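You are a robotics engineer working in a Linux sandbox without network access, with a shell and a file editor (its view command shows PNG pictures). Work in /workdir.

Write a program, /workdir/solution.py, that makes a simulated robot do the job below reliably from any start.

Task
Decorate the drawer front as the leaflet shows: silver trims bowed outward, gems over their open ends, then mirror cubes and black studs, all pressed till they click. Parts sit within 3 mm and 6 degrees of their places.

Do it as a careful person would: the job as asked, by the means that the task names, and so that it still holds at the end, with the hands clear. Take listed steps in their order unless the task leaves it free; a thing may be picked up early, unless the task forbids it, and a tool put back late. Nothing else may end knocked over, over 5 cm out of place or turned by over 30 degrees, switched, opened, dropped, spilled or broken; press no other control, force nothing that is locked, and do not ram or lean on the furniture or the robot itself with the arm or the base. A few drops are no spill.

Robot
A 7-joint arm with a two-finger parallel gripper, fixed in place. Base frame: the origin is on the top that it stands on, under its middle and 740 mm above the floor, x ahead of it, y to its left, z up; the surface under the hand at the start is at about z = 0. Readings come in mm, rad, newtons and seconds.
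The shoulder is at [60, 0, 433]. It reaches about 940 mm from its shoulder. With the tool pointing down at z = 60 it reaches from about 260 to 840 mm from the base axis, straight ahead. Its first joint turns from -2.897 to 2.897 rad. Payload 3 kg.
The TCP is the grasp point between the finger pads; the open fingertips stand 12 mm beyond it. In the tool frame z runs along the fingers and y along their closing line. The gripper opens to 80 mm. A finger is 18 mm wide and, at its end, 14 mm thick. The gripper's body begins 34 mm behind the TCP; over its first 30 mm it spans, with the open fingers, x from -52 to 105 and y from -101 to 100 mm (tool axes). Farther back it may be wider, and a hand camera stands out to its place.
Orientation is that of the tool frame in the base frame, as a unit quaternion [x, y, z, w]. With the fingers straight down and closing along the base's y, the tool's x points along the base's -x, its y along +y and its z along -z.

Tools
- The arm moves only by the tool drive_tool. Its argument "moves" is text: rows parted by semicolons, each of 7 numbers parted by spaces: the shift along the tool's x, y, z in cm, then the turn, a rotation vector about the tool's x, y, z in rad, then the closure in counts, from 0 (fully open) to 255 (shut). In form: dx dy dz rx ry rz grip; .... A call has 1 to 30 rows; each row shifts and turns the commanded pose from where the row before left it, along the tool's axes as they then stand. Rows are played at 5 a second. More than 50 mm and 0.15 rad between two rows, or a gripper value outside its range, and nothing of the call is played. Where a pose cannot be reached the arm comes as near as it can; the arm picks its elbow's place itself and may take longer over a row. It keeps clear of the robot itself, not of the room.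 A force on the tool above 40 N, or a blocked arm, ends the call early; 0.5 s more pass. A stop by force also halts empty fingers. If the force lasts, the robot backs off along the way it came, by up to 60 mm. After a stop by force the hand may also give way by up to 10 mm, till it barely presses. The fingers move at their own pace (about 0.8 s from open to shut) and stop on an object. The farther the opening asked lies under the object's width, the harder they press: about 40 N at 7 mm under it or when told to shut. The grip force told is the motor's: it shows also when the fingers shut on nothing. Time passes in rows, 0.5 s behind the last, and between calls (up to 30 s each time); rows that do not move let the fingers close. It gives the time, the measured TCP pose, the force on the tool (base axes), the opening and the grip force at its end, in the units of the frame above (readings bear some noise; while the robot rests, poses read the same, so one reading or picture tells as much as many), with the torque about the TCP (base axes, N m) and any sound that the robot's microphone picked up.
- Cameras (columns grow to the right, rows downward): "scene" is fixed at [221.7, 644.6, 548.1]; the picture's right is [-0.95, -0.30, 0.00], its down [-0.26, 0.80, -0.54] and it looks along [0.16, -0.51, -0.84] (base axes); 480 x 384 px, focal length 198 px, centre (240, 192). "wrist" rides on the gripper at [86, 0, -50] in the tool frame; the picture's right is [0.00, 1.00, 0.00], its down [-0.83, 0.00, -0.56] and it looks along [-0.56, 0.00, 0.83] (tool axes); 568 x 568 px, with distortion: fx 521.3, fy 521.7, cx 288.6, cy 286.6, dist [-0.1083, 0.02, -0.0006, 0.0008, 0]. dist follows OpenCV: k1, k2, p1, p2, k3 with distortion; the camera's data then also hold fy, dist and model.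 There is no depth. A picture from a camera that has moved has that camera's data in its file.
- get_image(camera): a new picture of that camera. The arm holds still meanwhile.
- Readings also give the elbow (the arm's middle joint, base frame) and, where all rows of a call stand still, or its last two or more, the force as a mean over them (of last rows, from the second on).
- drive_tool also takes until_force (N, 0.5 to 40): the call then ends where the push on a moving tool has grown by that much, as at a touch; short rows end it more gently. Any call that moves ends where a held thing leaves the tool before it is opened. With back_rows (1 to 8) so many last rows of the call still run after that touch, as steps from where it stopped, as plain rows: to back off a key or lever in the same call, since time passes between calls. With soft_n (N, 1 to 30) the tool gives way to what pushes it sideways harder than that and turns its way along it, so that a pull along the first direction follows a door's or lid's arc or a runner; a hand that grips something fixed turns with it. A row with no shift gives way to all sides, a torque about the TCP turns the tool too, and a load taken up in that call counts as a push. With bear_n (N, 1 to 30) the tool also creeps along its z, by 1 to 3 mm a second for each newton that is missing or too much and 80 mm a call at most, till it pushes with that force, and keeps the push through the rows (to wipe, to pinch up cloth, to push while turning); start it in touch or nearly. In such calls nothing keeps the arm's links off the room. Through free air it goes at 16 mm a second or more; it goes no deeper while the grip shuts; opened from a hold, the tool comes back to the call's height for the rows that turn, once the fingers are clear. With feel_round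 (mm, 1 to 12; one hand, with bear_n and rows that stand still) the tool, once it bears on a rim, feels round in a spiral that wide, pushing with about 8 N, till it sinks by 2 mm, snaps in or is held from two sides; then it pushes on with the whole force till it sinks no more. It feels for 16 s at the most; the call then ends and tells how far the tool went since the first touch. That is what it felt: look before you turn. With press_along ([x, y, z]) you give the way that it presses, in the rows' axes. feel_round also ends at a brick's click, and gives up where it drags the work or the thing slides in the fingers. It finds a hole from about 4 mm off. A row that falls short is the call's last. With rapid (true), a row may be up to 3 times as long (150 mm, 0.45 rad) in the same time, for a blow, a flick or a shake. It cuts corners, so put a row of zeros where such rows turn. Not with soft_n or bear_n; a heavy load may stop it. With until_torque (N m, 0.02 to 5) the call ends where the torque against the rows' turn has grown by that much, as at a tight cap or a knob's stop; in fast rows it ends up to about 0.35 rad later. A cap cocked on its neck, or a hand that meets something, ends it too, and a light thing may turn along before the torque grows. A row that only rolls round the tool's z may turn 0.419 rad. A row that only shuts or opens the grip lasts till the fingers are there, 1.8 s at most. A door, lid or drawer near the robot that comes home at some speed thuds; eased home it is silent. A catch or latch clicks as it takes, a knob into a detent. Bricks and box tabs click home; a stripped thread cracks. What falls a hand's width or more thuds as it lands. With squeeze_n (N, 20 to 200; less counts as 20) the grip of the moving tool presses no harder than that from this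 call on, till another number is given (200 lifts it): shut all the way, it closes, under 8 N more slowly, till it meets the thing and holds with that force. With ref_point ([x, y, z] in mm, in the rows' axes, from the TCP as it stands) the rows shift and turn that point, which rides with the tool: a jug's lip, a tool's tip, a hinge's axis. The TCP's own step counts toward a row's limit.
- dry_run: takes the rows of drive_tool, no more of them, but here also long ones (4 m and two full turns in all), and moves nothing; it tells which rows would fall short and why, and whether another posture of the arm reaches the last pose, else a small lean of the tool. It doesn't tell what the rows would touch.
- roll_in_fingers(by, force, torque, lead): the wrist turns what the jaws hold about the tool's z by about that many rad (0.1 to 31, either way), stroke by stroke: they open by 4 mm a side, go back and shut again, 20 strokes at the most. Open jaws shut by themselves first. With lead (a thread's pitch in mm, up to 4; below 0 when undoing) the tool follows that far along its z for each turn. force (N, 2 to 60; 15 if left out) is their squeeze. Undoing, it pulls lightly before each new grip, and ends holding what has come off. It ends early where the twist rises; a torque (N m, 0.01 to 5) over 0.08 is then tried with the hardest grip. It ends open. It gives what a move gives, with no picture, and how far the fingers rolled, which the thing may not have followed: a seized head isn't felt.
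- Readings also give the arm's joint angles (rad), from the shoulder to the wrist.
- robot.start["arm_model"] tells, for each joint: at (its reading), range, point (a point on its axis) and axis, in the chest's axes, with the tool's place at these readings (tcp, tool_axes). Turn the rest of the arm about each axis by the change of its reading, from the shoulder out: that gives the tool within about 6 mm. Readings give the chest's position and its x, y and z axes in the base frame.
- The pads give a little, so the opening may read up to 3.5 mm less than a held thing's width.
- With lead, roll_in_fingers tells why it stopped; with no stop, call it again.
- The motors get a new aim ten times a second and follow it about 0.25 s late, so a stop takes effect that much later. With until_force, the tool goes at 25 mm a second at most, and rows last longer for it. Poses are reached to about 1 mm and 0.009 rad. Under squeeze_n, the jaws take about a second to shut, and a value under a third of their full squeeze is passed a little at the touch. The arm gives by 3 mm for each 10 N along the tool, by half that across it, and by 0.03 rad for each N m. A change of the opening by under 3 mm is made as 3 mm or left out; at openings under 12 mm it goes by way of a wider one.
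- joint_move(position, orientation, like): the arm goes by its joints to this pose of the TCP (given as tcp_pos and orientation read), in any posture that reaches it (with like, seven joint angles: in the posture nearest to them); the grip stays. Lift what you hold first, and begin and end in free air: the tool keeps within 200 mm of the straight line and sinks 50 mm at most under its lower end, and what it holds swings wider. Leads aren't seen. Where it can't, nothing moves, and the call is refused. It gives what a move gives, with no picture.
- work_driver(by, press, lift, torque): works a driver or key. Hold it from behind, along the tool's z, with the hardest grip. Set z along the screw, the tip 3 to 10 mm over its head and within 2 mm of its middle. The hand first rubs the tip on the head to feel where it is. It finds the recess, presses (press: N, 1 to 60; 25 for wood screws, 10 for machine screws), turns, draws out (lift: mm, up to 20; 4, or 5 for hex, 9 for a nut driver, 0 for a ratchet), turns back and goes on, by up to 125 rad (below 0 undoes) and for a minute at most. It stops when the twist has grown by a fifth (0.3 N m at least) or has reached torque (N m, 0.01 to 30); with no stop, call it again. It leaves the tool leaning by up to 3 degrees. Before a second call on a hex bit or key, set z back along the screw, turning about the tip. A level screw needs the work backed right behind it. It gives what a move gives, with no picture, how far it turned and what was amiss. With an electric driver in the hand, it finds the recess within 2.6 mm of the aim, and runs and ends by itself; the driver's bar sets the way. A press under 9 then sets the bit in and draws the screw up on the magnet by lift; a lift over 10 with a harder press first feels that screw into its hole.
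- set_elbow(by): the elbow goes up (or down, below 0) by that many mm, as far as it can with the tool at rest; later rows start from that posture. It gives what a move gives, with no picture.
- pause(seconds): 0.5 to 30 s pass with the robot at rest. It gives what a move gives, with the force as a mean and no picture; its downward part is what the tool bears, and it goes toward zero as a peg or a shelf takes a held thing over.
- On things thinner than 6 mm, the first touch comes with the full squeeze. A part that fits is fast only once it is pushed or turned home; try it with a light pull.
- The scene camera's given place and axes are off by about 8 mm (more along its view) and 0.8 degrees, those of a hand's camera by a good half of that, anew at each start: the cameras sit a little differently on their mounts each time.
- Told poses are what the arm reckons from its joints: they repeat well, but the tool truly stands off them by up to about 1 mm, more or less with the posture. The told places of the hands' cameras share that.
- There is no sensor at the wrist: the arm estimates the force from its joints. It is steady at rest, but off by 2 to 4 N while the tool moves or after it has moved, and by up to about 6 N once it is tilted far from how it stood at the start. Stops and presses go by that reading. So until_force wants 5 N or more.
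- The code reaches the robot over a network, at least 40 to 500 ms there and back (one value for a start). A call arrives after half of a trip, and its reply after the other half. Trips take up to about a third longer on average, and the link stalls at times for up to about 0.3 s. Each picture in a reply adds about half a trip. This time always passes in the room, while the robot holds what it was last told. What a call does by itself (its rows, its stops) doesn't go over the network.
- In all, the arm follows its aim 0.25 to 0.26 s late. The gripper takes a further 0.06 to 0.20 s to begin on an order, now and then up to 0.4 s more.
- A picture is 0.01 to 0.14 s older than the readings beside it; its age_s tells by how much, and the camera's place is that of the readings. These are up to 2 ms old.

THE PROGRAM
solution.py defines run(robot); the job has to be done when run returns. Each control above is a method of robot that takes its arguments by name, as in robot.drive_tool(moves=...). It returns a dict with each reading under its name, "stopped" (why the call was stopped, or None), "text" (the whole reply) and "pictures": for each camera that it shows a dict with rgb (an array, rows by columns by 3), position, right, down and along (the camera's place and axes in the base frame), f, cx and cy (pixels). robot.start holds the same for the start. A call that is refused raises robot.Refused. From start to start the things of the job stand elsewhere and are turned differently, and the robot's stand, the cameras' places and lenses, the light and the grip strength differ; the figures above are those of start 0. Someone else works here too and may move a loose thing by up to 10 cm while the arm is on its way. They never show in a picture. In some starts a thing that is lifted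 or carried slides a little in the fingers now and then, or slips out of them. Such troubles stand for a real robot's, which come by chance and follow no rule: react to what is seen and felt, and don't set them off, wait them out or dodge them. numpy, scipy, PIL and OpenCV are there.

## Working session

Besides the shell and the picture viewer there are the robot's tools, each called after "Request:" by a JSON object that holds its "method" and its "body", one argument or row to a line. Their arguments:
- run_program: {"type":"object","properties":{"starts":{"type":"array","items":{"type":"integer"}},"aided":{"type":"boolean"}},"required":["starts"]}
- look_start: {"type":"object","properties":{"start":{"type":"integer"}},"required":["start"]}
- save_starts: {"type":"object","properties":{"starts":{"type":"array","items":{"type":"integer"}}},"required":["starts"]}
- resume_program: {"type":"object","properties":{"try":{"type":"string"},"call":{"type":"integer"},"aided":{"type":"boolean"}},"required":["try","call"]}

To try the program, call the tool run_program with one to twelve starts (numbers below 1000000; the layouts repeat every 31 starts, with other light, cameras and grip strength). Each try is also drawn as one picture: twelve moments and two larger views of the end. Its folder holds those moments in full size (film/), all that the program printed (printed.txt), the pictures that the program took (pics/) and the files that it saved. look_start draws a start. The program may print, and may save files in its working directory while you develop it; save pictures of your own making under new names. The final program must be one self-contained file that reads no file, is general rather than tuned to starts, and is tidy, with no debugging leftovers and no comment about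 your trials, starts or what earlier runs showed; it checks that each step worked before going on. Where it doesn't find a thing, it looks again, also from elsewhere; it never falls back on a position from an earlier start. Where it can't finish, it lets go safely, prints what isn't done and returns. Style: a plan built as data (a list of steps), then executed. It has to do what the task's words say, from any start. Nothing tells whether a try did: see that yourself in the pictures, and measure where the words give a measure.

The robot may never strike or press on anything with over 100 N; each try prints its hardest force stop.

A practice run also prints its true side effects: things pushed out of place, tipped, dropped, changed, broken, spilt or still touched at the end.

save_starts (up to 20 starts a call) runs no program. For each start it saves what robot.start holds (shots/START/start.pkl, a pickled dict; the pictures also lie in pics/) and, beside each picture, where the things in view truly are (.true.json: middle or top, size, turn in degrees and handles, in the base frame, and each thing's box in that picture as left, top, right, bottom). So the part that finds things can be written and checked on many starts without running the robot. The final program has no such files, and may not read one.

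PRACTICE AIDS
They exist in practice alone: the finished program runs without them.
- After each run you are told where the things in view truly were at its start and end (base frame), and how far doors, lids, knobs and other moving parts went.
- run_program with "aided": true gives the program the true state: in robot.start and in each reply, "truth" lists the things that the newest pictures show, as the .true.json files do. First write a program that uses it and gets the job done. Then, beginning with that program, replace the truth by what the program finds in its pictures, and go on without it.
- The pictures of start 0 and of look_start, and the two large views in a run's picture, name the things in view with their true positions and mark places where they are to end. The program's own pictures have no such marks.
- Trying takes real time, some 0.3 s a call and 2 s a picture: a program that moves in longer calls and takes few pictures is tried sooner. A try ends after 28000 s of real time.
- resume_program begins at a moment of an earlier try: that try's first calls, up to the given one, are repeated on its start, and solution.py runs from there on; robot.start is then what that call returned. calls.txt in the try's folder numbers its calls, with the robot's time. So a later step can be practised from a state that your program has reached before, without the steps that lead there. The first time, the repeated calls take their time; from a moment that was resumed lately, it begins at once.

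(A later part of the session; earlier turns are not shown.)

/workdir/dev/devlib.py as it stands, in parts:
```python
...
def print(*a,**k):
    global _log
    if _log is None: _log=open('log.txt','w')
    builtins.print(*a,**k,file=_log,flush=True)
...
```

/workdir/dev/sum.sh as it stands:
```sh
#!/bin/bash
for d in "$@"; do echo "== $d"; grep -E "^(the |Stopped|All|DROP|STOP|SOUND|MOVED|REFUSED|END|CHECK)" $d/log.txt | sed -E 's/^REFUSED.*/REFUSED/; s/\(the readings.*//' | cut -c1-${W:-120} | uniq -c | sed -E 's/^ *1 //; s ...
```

Request:
{"method": "run_program", "body": {
  "starts": [1,24,15,19,22,23,25,27],
  "aided": true
}}

```text
start 1: the program ran to its end; ended at 746 s after 461 calls; force stops 0; side effects: none; picture: runs/034_start1/film.png
truly, at the start (base frame, mm): bowed trim middle [234.0, 695.0, 22.0], turned -94.0 degrees; bowed trim middle [236.0, 95.0, 22.0], turned -86.0 degrees; gem plug middle [406.0, 417.0, 25.0], turned -124.0 degrees; gem plug middle [398.0, 768.0, 25.0], turned -177.0 degrees; gem plug middle [354.0, 34.0, 25.0], turned -62.0 degrees; gem plug middle [446.0, 71.0, 25.0], turned -42.0 degrees; mirror cube middle [399.0, 579.0, 22.0], turned -178.0 degrees; mirror cube middle [404.0, 475.0, 22.0], turned 110.0 degrees; mirror cube middle [410.0, 280.0, 22.0], turned -88.0 degrees; mirror cube middle [410.0, 205.0, 22.0], turned -83.0 degrees; black gem stud middle [227.0, 801.0, 19.0], turned -93.0 degrees; black gem stud middle [225.0, 10.0, 19.0], turned -90.0 degrees; leaflet middle [577.0, 395.0, 133.0], turned -90.0 degrees; green project board middle [305.0, 395.0, 13.0], turned -90.0 degrees; drawer front middle [260.0, 395.0, 24.0], turned -90.0 degrees
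truly, at the end (base frame, mm): bowed trim middle [259.0, 568.0, 38.0], turned 91.0 degrees; bowed trim middle [259.0, 222.0, 38.0], turned -90.0 degrees; gem plug middle [197.0, 235.0, 41.0], turned 149.0 degrees; gem plug middle [322.0, 558.0, 41.0], turned -90.0 degrees; gem plug middle [321.0, 232.0, 41.0], turned -89.0 degrees; gem plug middle [198.0, 561.0, 41.0], turned 149.0 degrees; mirror cube middle [286.0, 395.0, 38.0], turned -180.0 degrees; mirror cube middle [260.0, 382.0, 38.0], turned 180.0 degrees; mirror cube middle [260.0, 408.0, 38.0], turned 0.0 degrees; mirror cube middle [235.0, 395.0, 38.0], turned -90.0 degrees; black gem stud middle [260.0, 315.0, 35.0], turned 1.0 degrees; black gem stud middle [260.0, 475.0, 35.0], turned -90.0 degrees; drawer front middle [260.0, 395.0, 24.0], turned -90.0 degrees; green project board middle [305.0, 395.0, 13.0], turned -90.0 degrees; leaflet middle [577.0, 395.0, 133.0], turned -90.0 degrees

start 24: the program ran to its end; ended at 807 s after 484 calls; force stops 0; side effects: none; picture: runs/034_start24/film.png
truly, at the start (base frame, mm): bowed trim middle [234.0, 445.0, 22.0], turned -94.0 degrees; bowed trim middle [236.0, -155.0, 22.0], turned -86.0 degrees; gem plug middle [419.0, -191.0, 25.0], turned -136.0 degrees; gem plug middle [324.0, -188.0, 25.0], turned 5.0 degrees; mirror cube middle [399.0, 173.0, 22.0], turned -51.0 degrees; mirror cube middle [410.0, 30.0, 22.0], turned -88.0 degrees; mirror cube middle [412.0, -83.0, 22.0], turned 159.0 degrees; leaflet middle [582.0, 30.0, 133.0], turned -89.0 degrees; green project board middle [305.0, 145.0, 13.0], turned -90.0 degrees; drawer front middle [260.0, 145.0, 24.0], turned -90.0 degrees
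truly, at the end (base frame, mm): bowed trim middle [260.0, 318.0, 38.0], turned 90.0 degrees; bowed trim middle [261.0, -27.0, 38.0], turned -90.0 degrees; gem plug middle [198.0, -20.0, 41.0], turned 30.0 degrees; gem plug middle [326.0, -20.0, 41.0], turned 30.0 degrees; mirror cube middle [285.0, 146.0, 38.0], turned -90.0 degrees; mirror cube middle [260.0, 133.0, 38.0], turned -90.0 degrees; mirror cube middle [260.0, 158.0, 38.0], turned 0.0 degrees; mirror cube middle [235.0, 145.0, 38.0], turned -180.0 degrees; black gem stud middle [260.0, 66.0, 35.0], turned 112.0 degrees; drawer front middle [260.0, 146.0, 24.0], turned -90.0 degrees; green project board middle [305.0, 145.0, 13.0], turned -90.0 degrees; leaflet middle [582.0, 30.0, 133.0], turned -89.0 degrees

start 15: the program ran to its end; ended at 1023 s after 646 calls; force stops 0; side effects: none; picture: runs/034_start15/film.png
truly, at the start (base frame, mm): bowed trim middle [234.0, 545.0, 22.0], turned -94.0 degrees; bowed trim middle [236.0, -55.0, 22.0], turned -86.0 degrees; gem plug middle [330.0, 588.0, 25.0], turned -14.0 degrees; gem plug middle [450.0, -118.0, 25.0], turned 35.0 degrees; gem plug middle [299.0, -228.0, 13.0], turned 11.0 degrees; mirror cube middle [413.0, 480.0, 22.0], turned 74.0 degrees; mirror cube middle [402.0, 384.0, 22.0], turned 122.0 degrees; mirror cube middle [410.0, 130.0, 22.0], turned -88.0 degrees; mirror cube middle [401.0, 42.0, 22.0], turned 58.0 degrees; black gem stud middle [230.0, 604.0, 19.0], turned -33.0 degrees; black gem stud middle [224.0, -117.0, 19.0], turned 171.0 degrees; drawer front middle [260.0, 245.0, 24.0], turned -90.0 degrees; green project board middle [305.0, 245.0, 13.0], turned -90.0 degrees; leaflet middle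 [577.0, 245.0, 133.0], turned -90.0 degrees
truly, at the end (base frame, mm): bowed trim middle [259.0, 417.0, 38.0], turned 90.0 degrees; bowed trim middle [261.0, 71.0, 38.0], turned -90.0 degrees; gem plug middle [197.0, 78.0, 41.0], turned 30.0 degrees; gem plug middle [321.0, 407.0, 41.0], turned -90.0 degrees; gem plug middle [326.0, 79.0, 41.0], turned 31.0 degrees; gem plug middle [192.0, 407.0, 41.0], turned -90.0 degrees; mirror cube middle [234.0, 244.0, 38.0], turned 90.0 degrees; mirror cube middle [260.0, 257.0, 38.0], turned 0.0 degrees; mirror cube middle [260.0, 231.0, 38.0], turned 0.0 degrees; mirror cube middle [285.0, 244.0, 38.0], turned 90.0 degrees; black gem stud middle [260.0, 324.0, 35.0], turned -30.0 degrees; black gem stud middle [260.0, 164.0, 35.0], turned -129.0 degrees; drawer front middle [260.0, 244.0, 24.0], turned -90.0 degrees; green project board middle [305.0, 245.0, 13.0], turned -90.0 degrees; leaflet middle [577.0, 245.0, 133.0], turned -90.0 degrees

start 19: the program ran to its end; ended at 819 s after 465 calls; force stops 0; side effects: none; picture: runs/034_start19/film.png
truly, at the start (base frame, mm): bowed trim middle [234.0, 645.0, 22.0], turned -94.0 degrees; bowed trim middle [236.0, 45.0, 22.0], turned -86.0 degrees; gem plug middle [422.0, 661.0, 25.0], turned -59.0 degrees; gem plug middle [408.0, 760.0, 25.0], turned 75.0 degrees; gem plug middle [439.0, -27.0, 25.0], turned 20.0 degrees; gem plug middle [285.0, -42.0, 25.0], turned 116.0 degrees; mirror cube middle [427.0, 519.0, 22.0], turned 128.0 degrees; mirror cube middle [410.0, 460.0, 22.0], turned -93.0 degrees; mirror cube middle [415.0, 244.0, 22.0], turned 23.0 degrees; mirror cube middle [410.0, 155.0, 22.0], turned -83.0 degrees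; black gem stud middle [225.0, 730.0, 19.0], turned -90.0 degrees; black gem stud middle [225.0, -40.0, 19.0], turned -90.0 degrees; leaflet middle [577.0, 345.0, 133.0], turned -90.0 degrees; green project board middle [305.0, 345.0, 13.0], turned -90.0 degrees; drawer front middle [260.0, 345.0, 24.0], turned -90.0 degrees
truly, at the end (base frame, mm): bowed trim middle [260.0, 517.0, 38.0], turned 90.0 degrees; bowed trim middle [258.0, 171.0, 38.0], turned -90.0 degrees; gem plug middle [321.0, 507.0, 41.0], turned -90.0 degrees; gem plug middle [197.0, 505.0, 41.0], turned 29.0 degrees; gem plug middle [196.0, 179.0, 41.0], turned 30.0 degrees; gem plug middle [325.0, 184.0, 41.0], turned 150.0 degrees; mirror cube middle [285.0, 344.0, 38.0], turned 90.0 degrees; mirror cube middle [259.0, 357.0, 38.0], turned -90.0 degrees; mirror cube middle [259.0, 332.0, 38.0], turned 90.0 degrees; mirror cube middle [234.0, 345.0, 38.0], turned -89.0 degrees; black gem stud middle [260.0, 425.0, 35.0], turned -90.0 degrees; black gem stud middle [259.0, 265.0, 35.0], turned -89.0 degrees; drawer front middle [259.0, 345.0, 24.0], turned -90.0 degrees; green project board middle [305.0, 345.0, 13.0], turned -90.0 degrees; leaflet middle [577.0, 345.0, 133.0], turned -90.0 degrees

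start 22: the program ran to its end; ended at 622 s after 397 calls; force stops 0; side effects: none; picture: runs/034_start22/film.png
truly, at the start (base frame, mm): bowed trim middle [245.0, 621.0, 22.0], turned -81.0 degrees; bowed trim middle [236.0, 45.0, 22.0], turned -86.0 degrees; gem plug middle [407.0, 454.0, 25.0], turned -98.0 degrees; gem plug middle [304.0, 729.0, 25.0], turned 115.0 degrees; gem plug middle [428.0, 54.0, 25.0], turned 69.0 degrees; gem plug middle [388.0, -33.0, 25.0], turned 50.0 degrees; mirror cube middle [410.0, 535.0, 22.0], turned -98.0 degrees; mirror cube middle [399.0, 368.0, 22.0], turned 127.0 degrees; mirror cube middle [410.0, 230.0, 22.0], turned -88.0 degrees; mirror cube middle [406.0, 165.0, 22.0], turned 18.0 degrees; black gem stud middle [237.0, 700.0, 19.0], turned -133.0 degrees; drawer front middle [260.0, 345.0, 24.0], turned -90.0 degrees; green project board middle [305.0, 345.0, 13.0], turned -90.0 degrees
truly, at the end (base frame, mm): bowed trim middle [260.0, 518.0, 38.0], turned 89.0 degrees; bowed trim middle [258.0, 172.0, 38.0], turned -90.0 degrees; gem plug middle [321.0, 508.0, 41.0], turned -90.0 degrees; gem plug middle [197.0, 510.0, 41.0], turned 149.0 degrees; gem plug middle [321.0, 182.0, 41.0], turned -90.0 degrees; gem plug middle [197.0, 179.0, 41.0], turned 29.0 degrees; mirror cube middle [235.0, 345.0, 38.0], turned -90.0 degrees; mirror cube middle [260.0, 332.0, 38.0], turned 90.0 degrees; mirror cube middle [260.0, 358.0, 38.0], turned 0.0 degrees; mirror cube middle [285.0, 345.0, 38.0], turned 0.0 degrees; black gem stud middle [260.0, 265.0, 35.0], turned -122.0 degrees; black gem stud middle [260.0, 425.0, 35.0], turned -90.0 degrees; drawer front middle [260.0, 345.0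, 24.0], turned -90.0 degrees; green project board middle [305.0, 345.0, 13.0], turned -90.0 degrees; leaflet middle [577.0, 345.0, 133.0], turned -90.0 degrees

start 23: the program ran to its end; ended at 766 s after 439 calls; force stops 0; side effects: none; picture: runs/034_start23/film.png
truly, at the start (base frame, mm): bowed trim middle [234.0, 645.0, 22.0], turned -94.0 degrees; bowed trim middle [236.0, 45.0, 22.0], turned -86.0 degrees; gem plug middle [385.0, 666.0, 25.0], turned 178.0 degrees; gem plug middle [432.0, 86.0, 25.0], turned 3.0 degrees; gem plug middle [273.0, -41.0, 25.0], turned -180.0 degrees; mirror cube middle [398.0, 548.0, 22.0], turned -112.0 degrees; mirror cube middle [391.0, 493.0, 22.0], turned 68.0 degrees; mirror cube middle [410.0, 230.0, 22.0], turned -88.0 degrees; mirror cube middle [410.0, 155.0, 22.0], turned -83.0 degrees; drawer front middle [260.0, 345.0, 24.0], turned -90.0 degrees; green project board middle [305.0, 345.0, 13.0], turned -90.0 degrees
truly, at the end (base frame, mm): bowed trim middle [260.0, 518.0, 38.0], turned 90.0 degrees; bowed trim middle [260.0, 173.0, 38.0], turned -89.0 degrees; gem plug middle [325.0, 185.0, 41.0], turned 150.0 degrees; gem plug middle [197.0, 186.0, 41.0], turned 151.0 degrees; mirror cube middle [235.0, 346.0, 38.0], turned -90.0 degrees; mirror cube middle [260.0, 359.0, 38.0], turned 90.0 degrees; mirror cube middle [260.0, 333.0, 38.0], turned 1.0 degrees; mirror cube middle [285.0, 346.0, 38.0], turned -90.0 degrees; black gem stud middle [260.0, 426.0, 35.0], turned 99.0 degrees; black gem stud middle [260.0, 266.0, 35.0], turned -146.0 degrees; drawer front middle [260.0, 346.0, 24.0], turned -90.0 degrees; green project board middle [305.0, 345.0, 13.0], turned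 -90.0 degrees; leaflet middle [582.0, 338.0, 133.0], turned -90.0 degrees

start 25: the program ran to its end; ended at 5112 s after 1990 calls; force stops 0; side effects: none; picture: runs/034_start25/film.png
truly, at the start (base frame, mm): bowed trim middle [234.0, 645.0, 22.0], turned -94.0 degrees; bowed trim middle [236.0, 45.0, 22.0], turned -86.0 degrees; gem plug middle [423.0, 393.0, 25.0], turned -4.0 degrees; gem plug middle [392.0, -10.0, 25.0], turned -136.0 degrees; gem plug middle [279.0, -89.0, 25.0], turned 34.0 degrees; mirror cube middle [410.0, 535.0, 22.0], turned -98.0 degrees; mirror cube middle [410.0, 460.0, 22.0], turned -93.0 degrees; mirror cube middle [410.0, 230.0, 22.0], turned -88.0 degrees; mirror cube middle [391.0, 144.0, 22.0], turned 119.0 degrees; black gem stud middle [256.0, -27.0, 19.0], turned 164.0 degrees; drawer front middle [260.0, 345.0, 24.0], turned -90.0 degrees; green project board middle [305.0, 345.0, 13.0], turned -90.0 degrees
truly, at the end (base frame, mm): bowed trim middle [262.0, 518.0, 38.0], turned 88.0 degrees; bowed trim middle [261.0, 172.0, 38.0], turned -91.0 degrees; gem plug middle [197.0, 185.0, 41.0], turned 150.0 degrees; gem plug middle [322.0, 508.0, 41.0], turned -90.0 degrees; gem plug middle [321.0, 182.0, 41.0], turned -90.0 degrees; gem plug middle [275.0, -302.0, -6.0], turned -96.0 degrees; mirror cube middle [410.0, 230.0, 22.0], turned -88.0 degrees; mirror cube middle [391.0, 144.0, 22.0], turned 119.0 degrees; black gem stud middle [256.0, -27.0, 19.0], turned 164.0 degrees; drawer front middle [260.0, 345.0, 24.0], turned -90.0 degrees; green project board middle [305.0, 345.0, 13.0], turned -90.0 degrees; leaflet middle [577.0, 345.0, 133.0], turned -90.0 degrees

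start 27: the program ran to its end; ended at 569 s after 330 calls; force stops 0; side effects: none; picture: runs/034_start27/film.png
truly, at the start (base frame, mm): bowed trim middle [234.0, 595.0, 22.0], turned -94.0 degrees; bowed trim middle [236.0, -5.0, 22.0], turned -86.0 degrees; gem plug middle [376.0, 633.0, 25.0], turned -38.0 degrees; gem plug middle [369.0, 711.0, 25.0], turned 161.0 degrees; gem plug middle [416.0, -107.0, 25.0], turned -173.0 degrees; gem plug middle [297.0, -162.0, 13.0], turned -32.0 degrees; mirror cube middle [421.0, 525.0, 22.0], turned -57.0 degrees; mirror cube middle [410.0, 374.0, 22.0], turned 104.0 degrees; mirror cube middle [415.0, 206.0, 22.0], turned -134.0 degrees; mirror cube middle [410.0, 105.0, 22.0], turned -83.0 degrees; black gem stud middle [225.0, 680.0, 19.0], turned -90.0 degrees; black gem stud middle [225.0, -90.0, 19.0], turned -90.0 degrees; leaflet middle [577.0, 295.0, 133.0], turned -90.0 degrees; green project board middle [305.0, 295.0, 13.0], turned -90.0 degrees; drawer front middle [260.0, 295.0, 24.0], turned -90.0 degrees
truly, at the end (base frame, mm): bowed trim middle [260.0, 470.0, 38.0], turned 90.0 degrees; bowed trim middle [261.0, 125.0, 38.0], turned -89.0 degrees; gem plug middle [198.0, 137.0, 41.0], turned 150.0 degrees; gem plug middle [326.0, 463.0, 41.0], turned 150.0 degrees; gem plug middle [327.0, 137.0, 41.0], turned 150.0 degrees; gem plug middle [297.0, -157.0, 13.0], turned -60.0 degrees; mirror cube middle [421.0, 528.0, 22.0], turned -57.0 degrees; mirror cube middle [410.0, 377.0, 22.0], turned 104.0 degrees; mirror cube middle [416.0, 209.0, 22.0], turned -134.0 degrees; mirror cube middle [411.0, 108.0, 22.0], turned -83.0 degrees; black gem stud middle [225.0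, 682.0, 19.0], turned -90.0 degrees; black gem stud middle [226.0, -88.0, 19.0], turned -90.0 degrees; drawer front middle [261.0, 298.0, 24.0], turned -90.0 degrees; green project board middle [306.0, 298.0, 13.0], turned -90.0 degrees; leaflet middle [577.0, 295.0, 133.0], turned -90.0 degrees
```

```bash
cd /workdir && dev/sum.sh runs/034_*
```

```text
== runs/034_start1
the left trim: the fingers did not close on the trim as expected
the near right gem: the gem has slid in the fingers
the near left gem: the gem has slid in the fingers
4 REFUSED
All parts are fitted.
END 740.5 calls 425 fitted 12
CHECK 12 worst off 1.6 yaw 1 z 0 tilt 0 yaws 011101000000
== runs/034_start15
the near right gem: the gem has slid in the fingers
16 REFUSED
2 the near left gem: the gem has slid in the fingers
2 the left cube: the cube has slid in the fingers
All parts are fitted.
END 1017.6 calls 592 fitted 12
CHECK 12 worst off 1.6 yaw 1 z 0 tilt 0 yaws 001000000000
== runs/034_start19
the far left gem: the gem has slid in the fingers
the left cube: the cube has slid in the fingers
4 REFUSED
All parts are fitted.
END 813.0 calls 429 fitted 12
CHECK 12 worst off 2.4 yaw 1 z 0 tilt 0 yaws 000001000100
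== runs/034_start22
the right stud: the fingers did not close on the stud as expected
6 REFUSED
All parts are fitted.
END 616.4 calls 363 fitted 12
CHECK 12 worst off 2.3 yaw 1 z 0 tilt 0 yaws 010101000000
== runs/034_start23
2 REFUSED
All parts are fitted.
END 761.0 calls 409 fitted 12
CHECK 12 worst off 1.2 yaw 1 z 0 tilt 0 yaws 100110100000
== runs/034_start24
32 REFUSED
the near right gem: the arm finds no way to where it has to go
SOUND call 327 drive_tool heard: pop
All parts are fitted.
END 801.8 calls 424 fitted 12
CHECK 12 worst off 1.6 yaw 0 z 0 tilt 0 yaws 000000000000
== runs/034_start25
DROP call 187 drive_tool 335.9 [283.6, -87.1, 97.2] 7.5
the near left gem: the part slipped out of the fingers
2 the near left gem: no loose gem was found
Stopped: the near left gem could not be fitted. Not done: the near left gem, the right cube, the left cube, the far cube
END 5106.9 calls 1976 fitted 5
CHECK 12 worst off 452.0 yaw 3 z 16 tilt 0 yaws 120000233300
== runs/034_start27
the far right gem: the fingers did not close on the gem as expected
4 REFUSED
the near right gem: the gem has slid in the fingers
18 REFUSED
2 the near left gem: the hand finds no way to take the gem
the near left gem: the fingers did not close on the gem as expected
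13 the near left gem: the hand finds no way to take the gem
Stopped: the near left gem could not be fitted. Not done: the near left gem, the right cube, the left cube, the far cube
END 558.2 calls 290 fitted 5
MOVED call 292 joint_move drawer front [260.0, 295.0, 24.0] -90.0 -> [261.0, 298.0, 24.0] -90.0
MOVED call 292 joint_move green project board [305.0, 295.0, 13.0] -90.0 -> [306.0, 298.0, 13.0] -90.0
CHECK 12 worst off 308.0 yaw 44 z 16 tilt 0 yaws 100000999900
```

```bash
cd /workdir && grep -vE "^(JM|  press|  eased|tap|touch|REFUSED|$)" runs/034_start27/log.txt | awk '/STEP the near left gem/{f=1} f' | cut -c1-170 | uniq | head -24; echo; grep -vE "^(JM|  press|  eased|tap|touch|REFUSED|$)" runs/034_start25/log.txt | awk '/STEP the near left gem/{f=1} f' | cut -c1-200 | uniq | head -8; python - <<'EOF'
import cv2,numpy as np
a=cv2.imread('/workdir/runs/034_start25/film.png'); print(a.shape)
EOF
```

```text
STEP the near left gem 470.6
inspect gem [(5, 0.48), (4, 0.6)]
the near left gem: the hand finds no way to take the gem
inspect gem [(5, 0.5), (4, 0.62)]
the near left gem: the hand finds no way to take the gem
inspect gem [(5, 0.49), (4, 0.61)]
pick gem grasp [ 282.99 -172.55   17.89] yaw 47 z [-0.34 -0.37 -0.87] open 48
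shut #258 t 504.2 [281.2, -175.1, 19.2] F [-2.0, -7.7, 7.6] T [-0.1, 0.03, -0.32] w 0.0 30.6 []
the near left gem: the fingers did not close on the gem as expected
inspect gem [(5, 0.48), (4, 0.65)]
the near left gem: the hand finds no way to take the gem
inspect gem [(5, 0.5), (4, 0.65)]
the near left gem: the hand finds no way to take the gem
inspect gem [(5, 0.5), (4, 0.65)]
the near left gem: the hand finds no way to take the gem
inspect gem [(5, 0.5), (4, 0.65)]
the near left gem: the hand finds no way to take the gem
inspect gem [(5, 0.5), (4, 0.65)]
the near left gem: the hand finds no way to take the gem
inspect gem [(5, 0.5), (4, 0.64)]
the near left gem: the hand finds no way to take the gem
inspect gem [(5, 0.5), (4, 0.65)]
the near left gem: the hand finds no way to take the gem
inspect gem [(5, 0.5), (4, 0.65)]

STEP the near left gem 311.7
inspect gem [(4, 0.35), (5, 0.41), (6, 0.47), (1, 0.81)]
pick gem grasp [283.55 -86.46  35.5 ] yaw 4 z [-0.17 -0.01 -0.98] open 56
shut #185 t 334.2 [283.2, -86.6, 34.7] F [-0.5, -0.2, 0.5] T [-0.12, -0.31, -0.03] w 38.5 44.0 []
DROP call 187 drive_tool 335.9 [283.6, -87.1, 97.2] 7.5
the near left gem: the part slipped out of the fingers
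inspect gem [(13, 0.36), (14, 0.33), (15, 0.32)]
inspect gem [(13, 0.27), (14, 0.28)]
(1000, 1280, 3)
```

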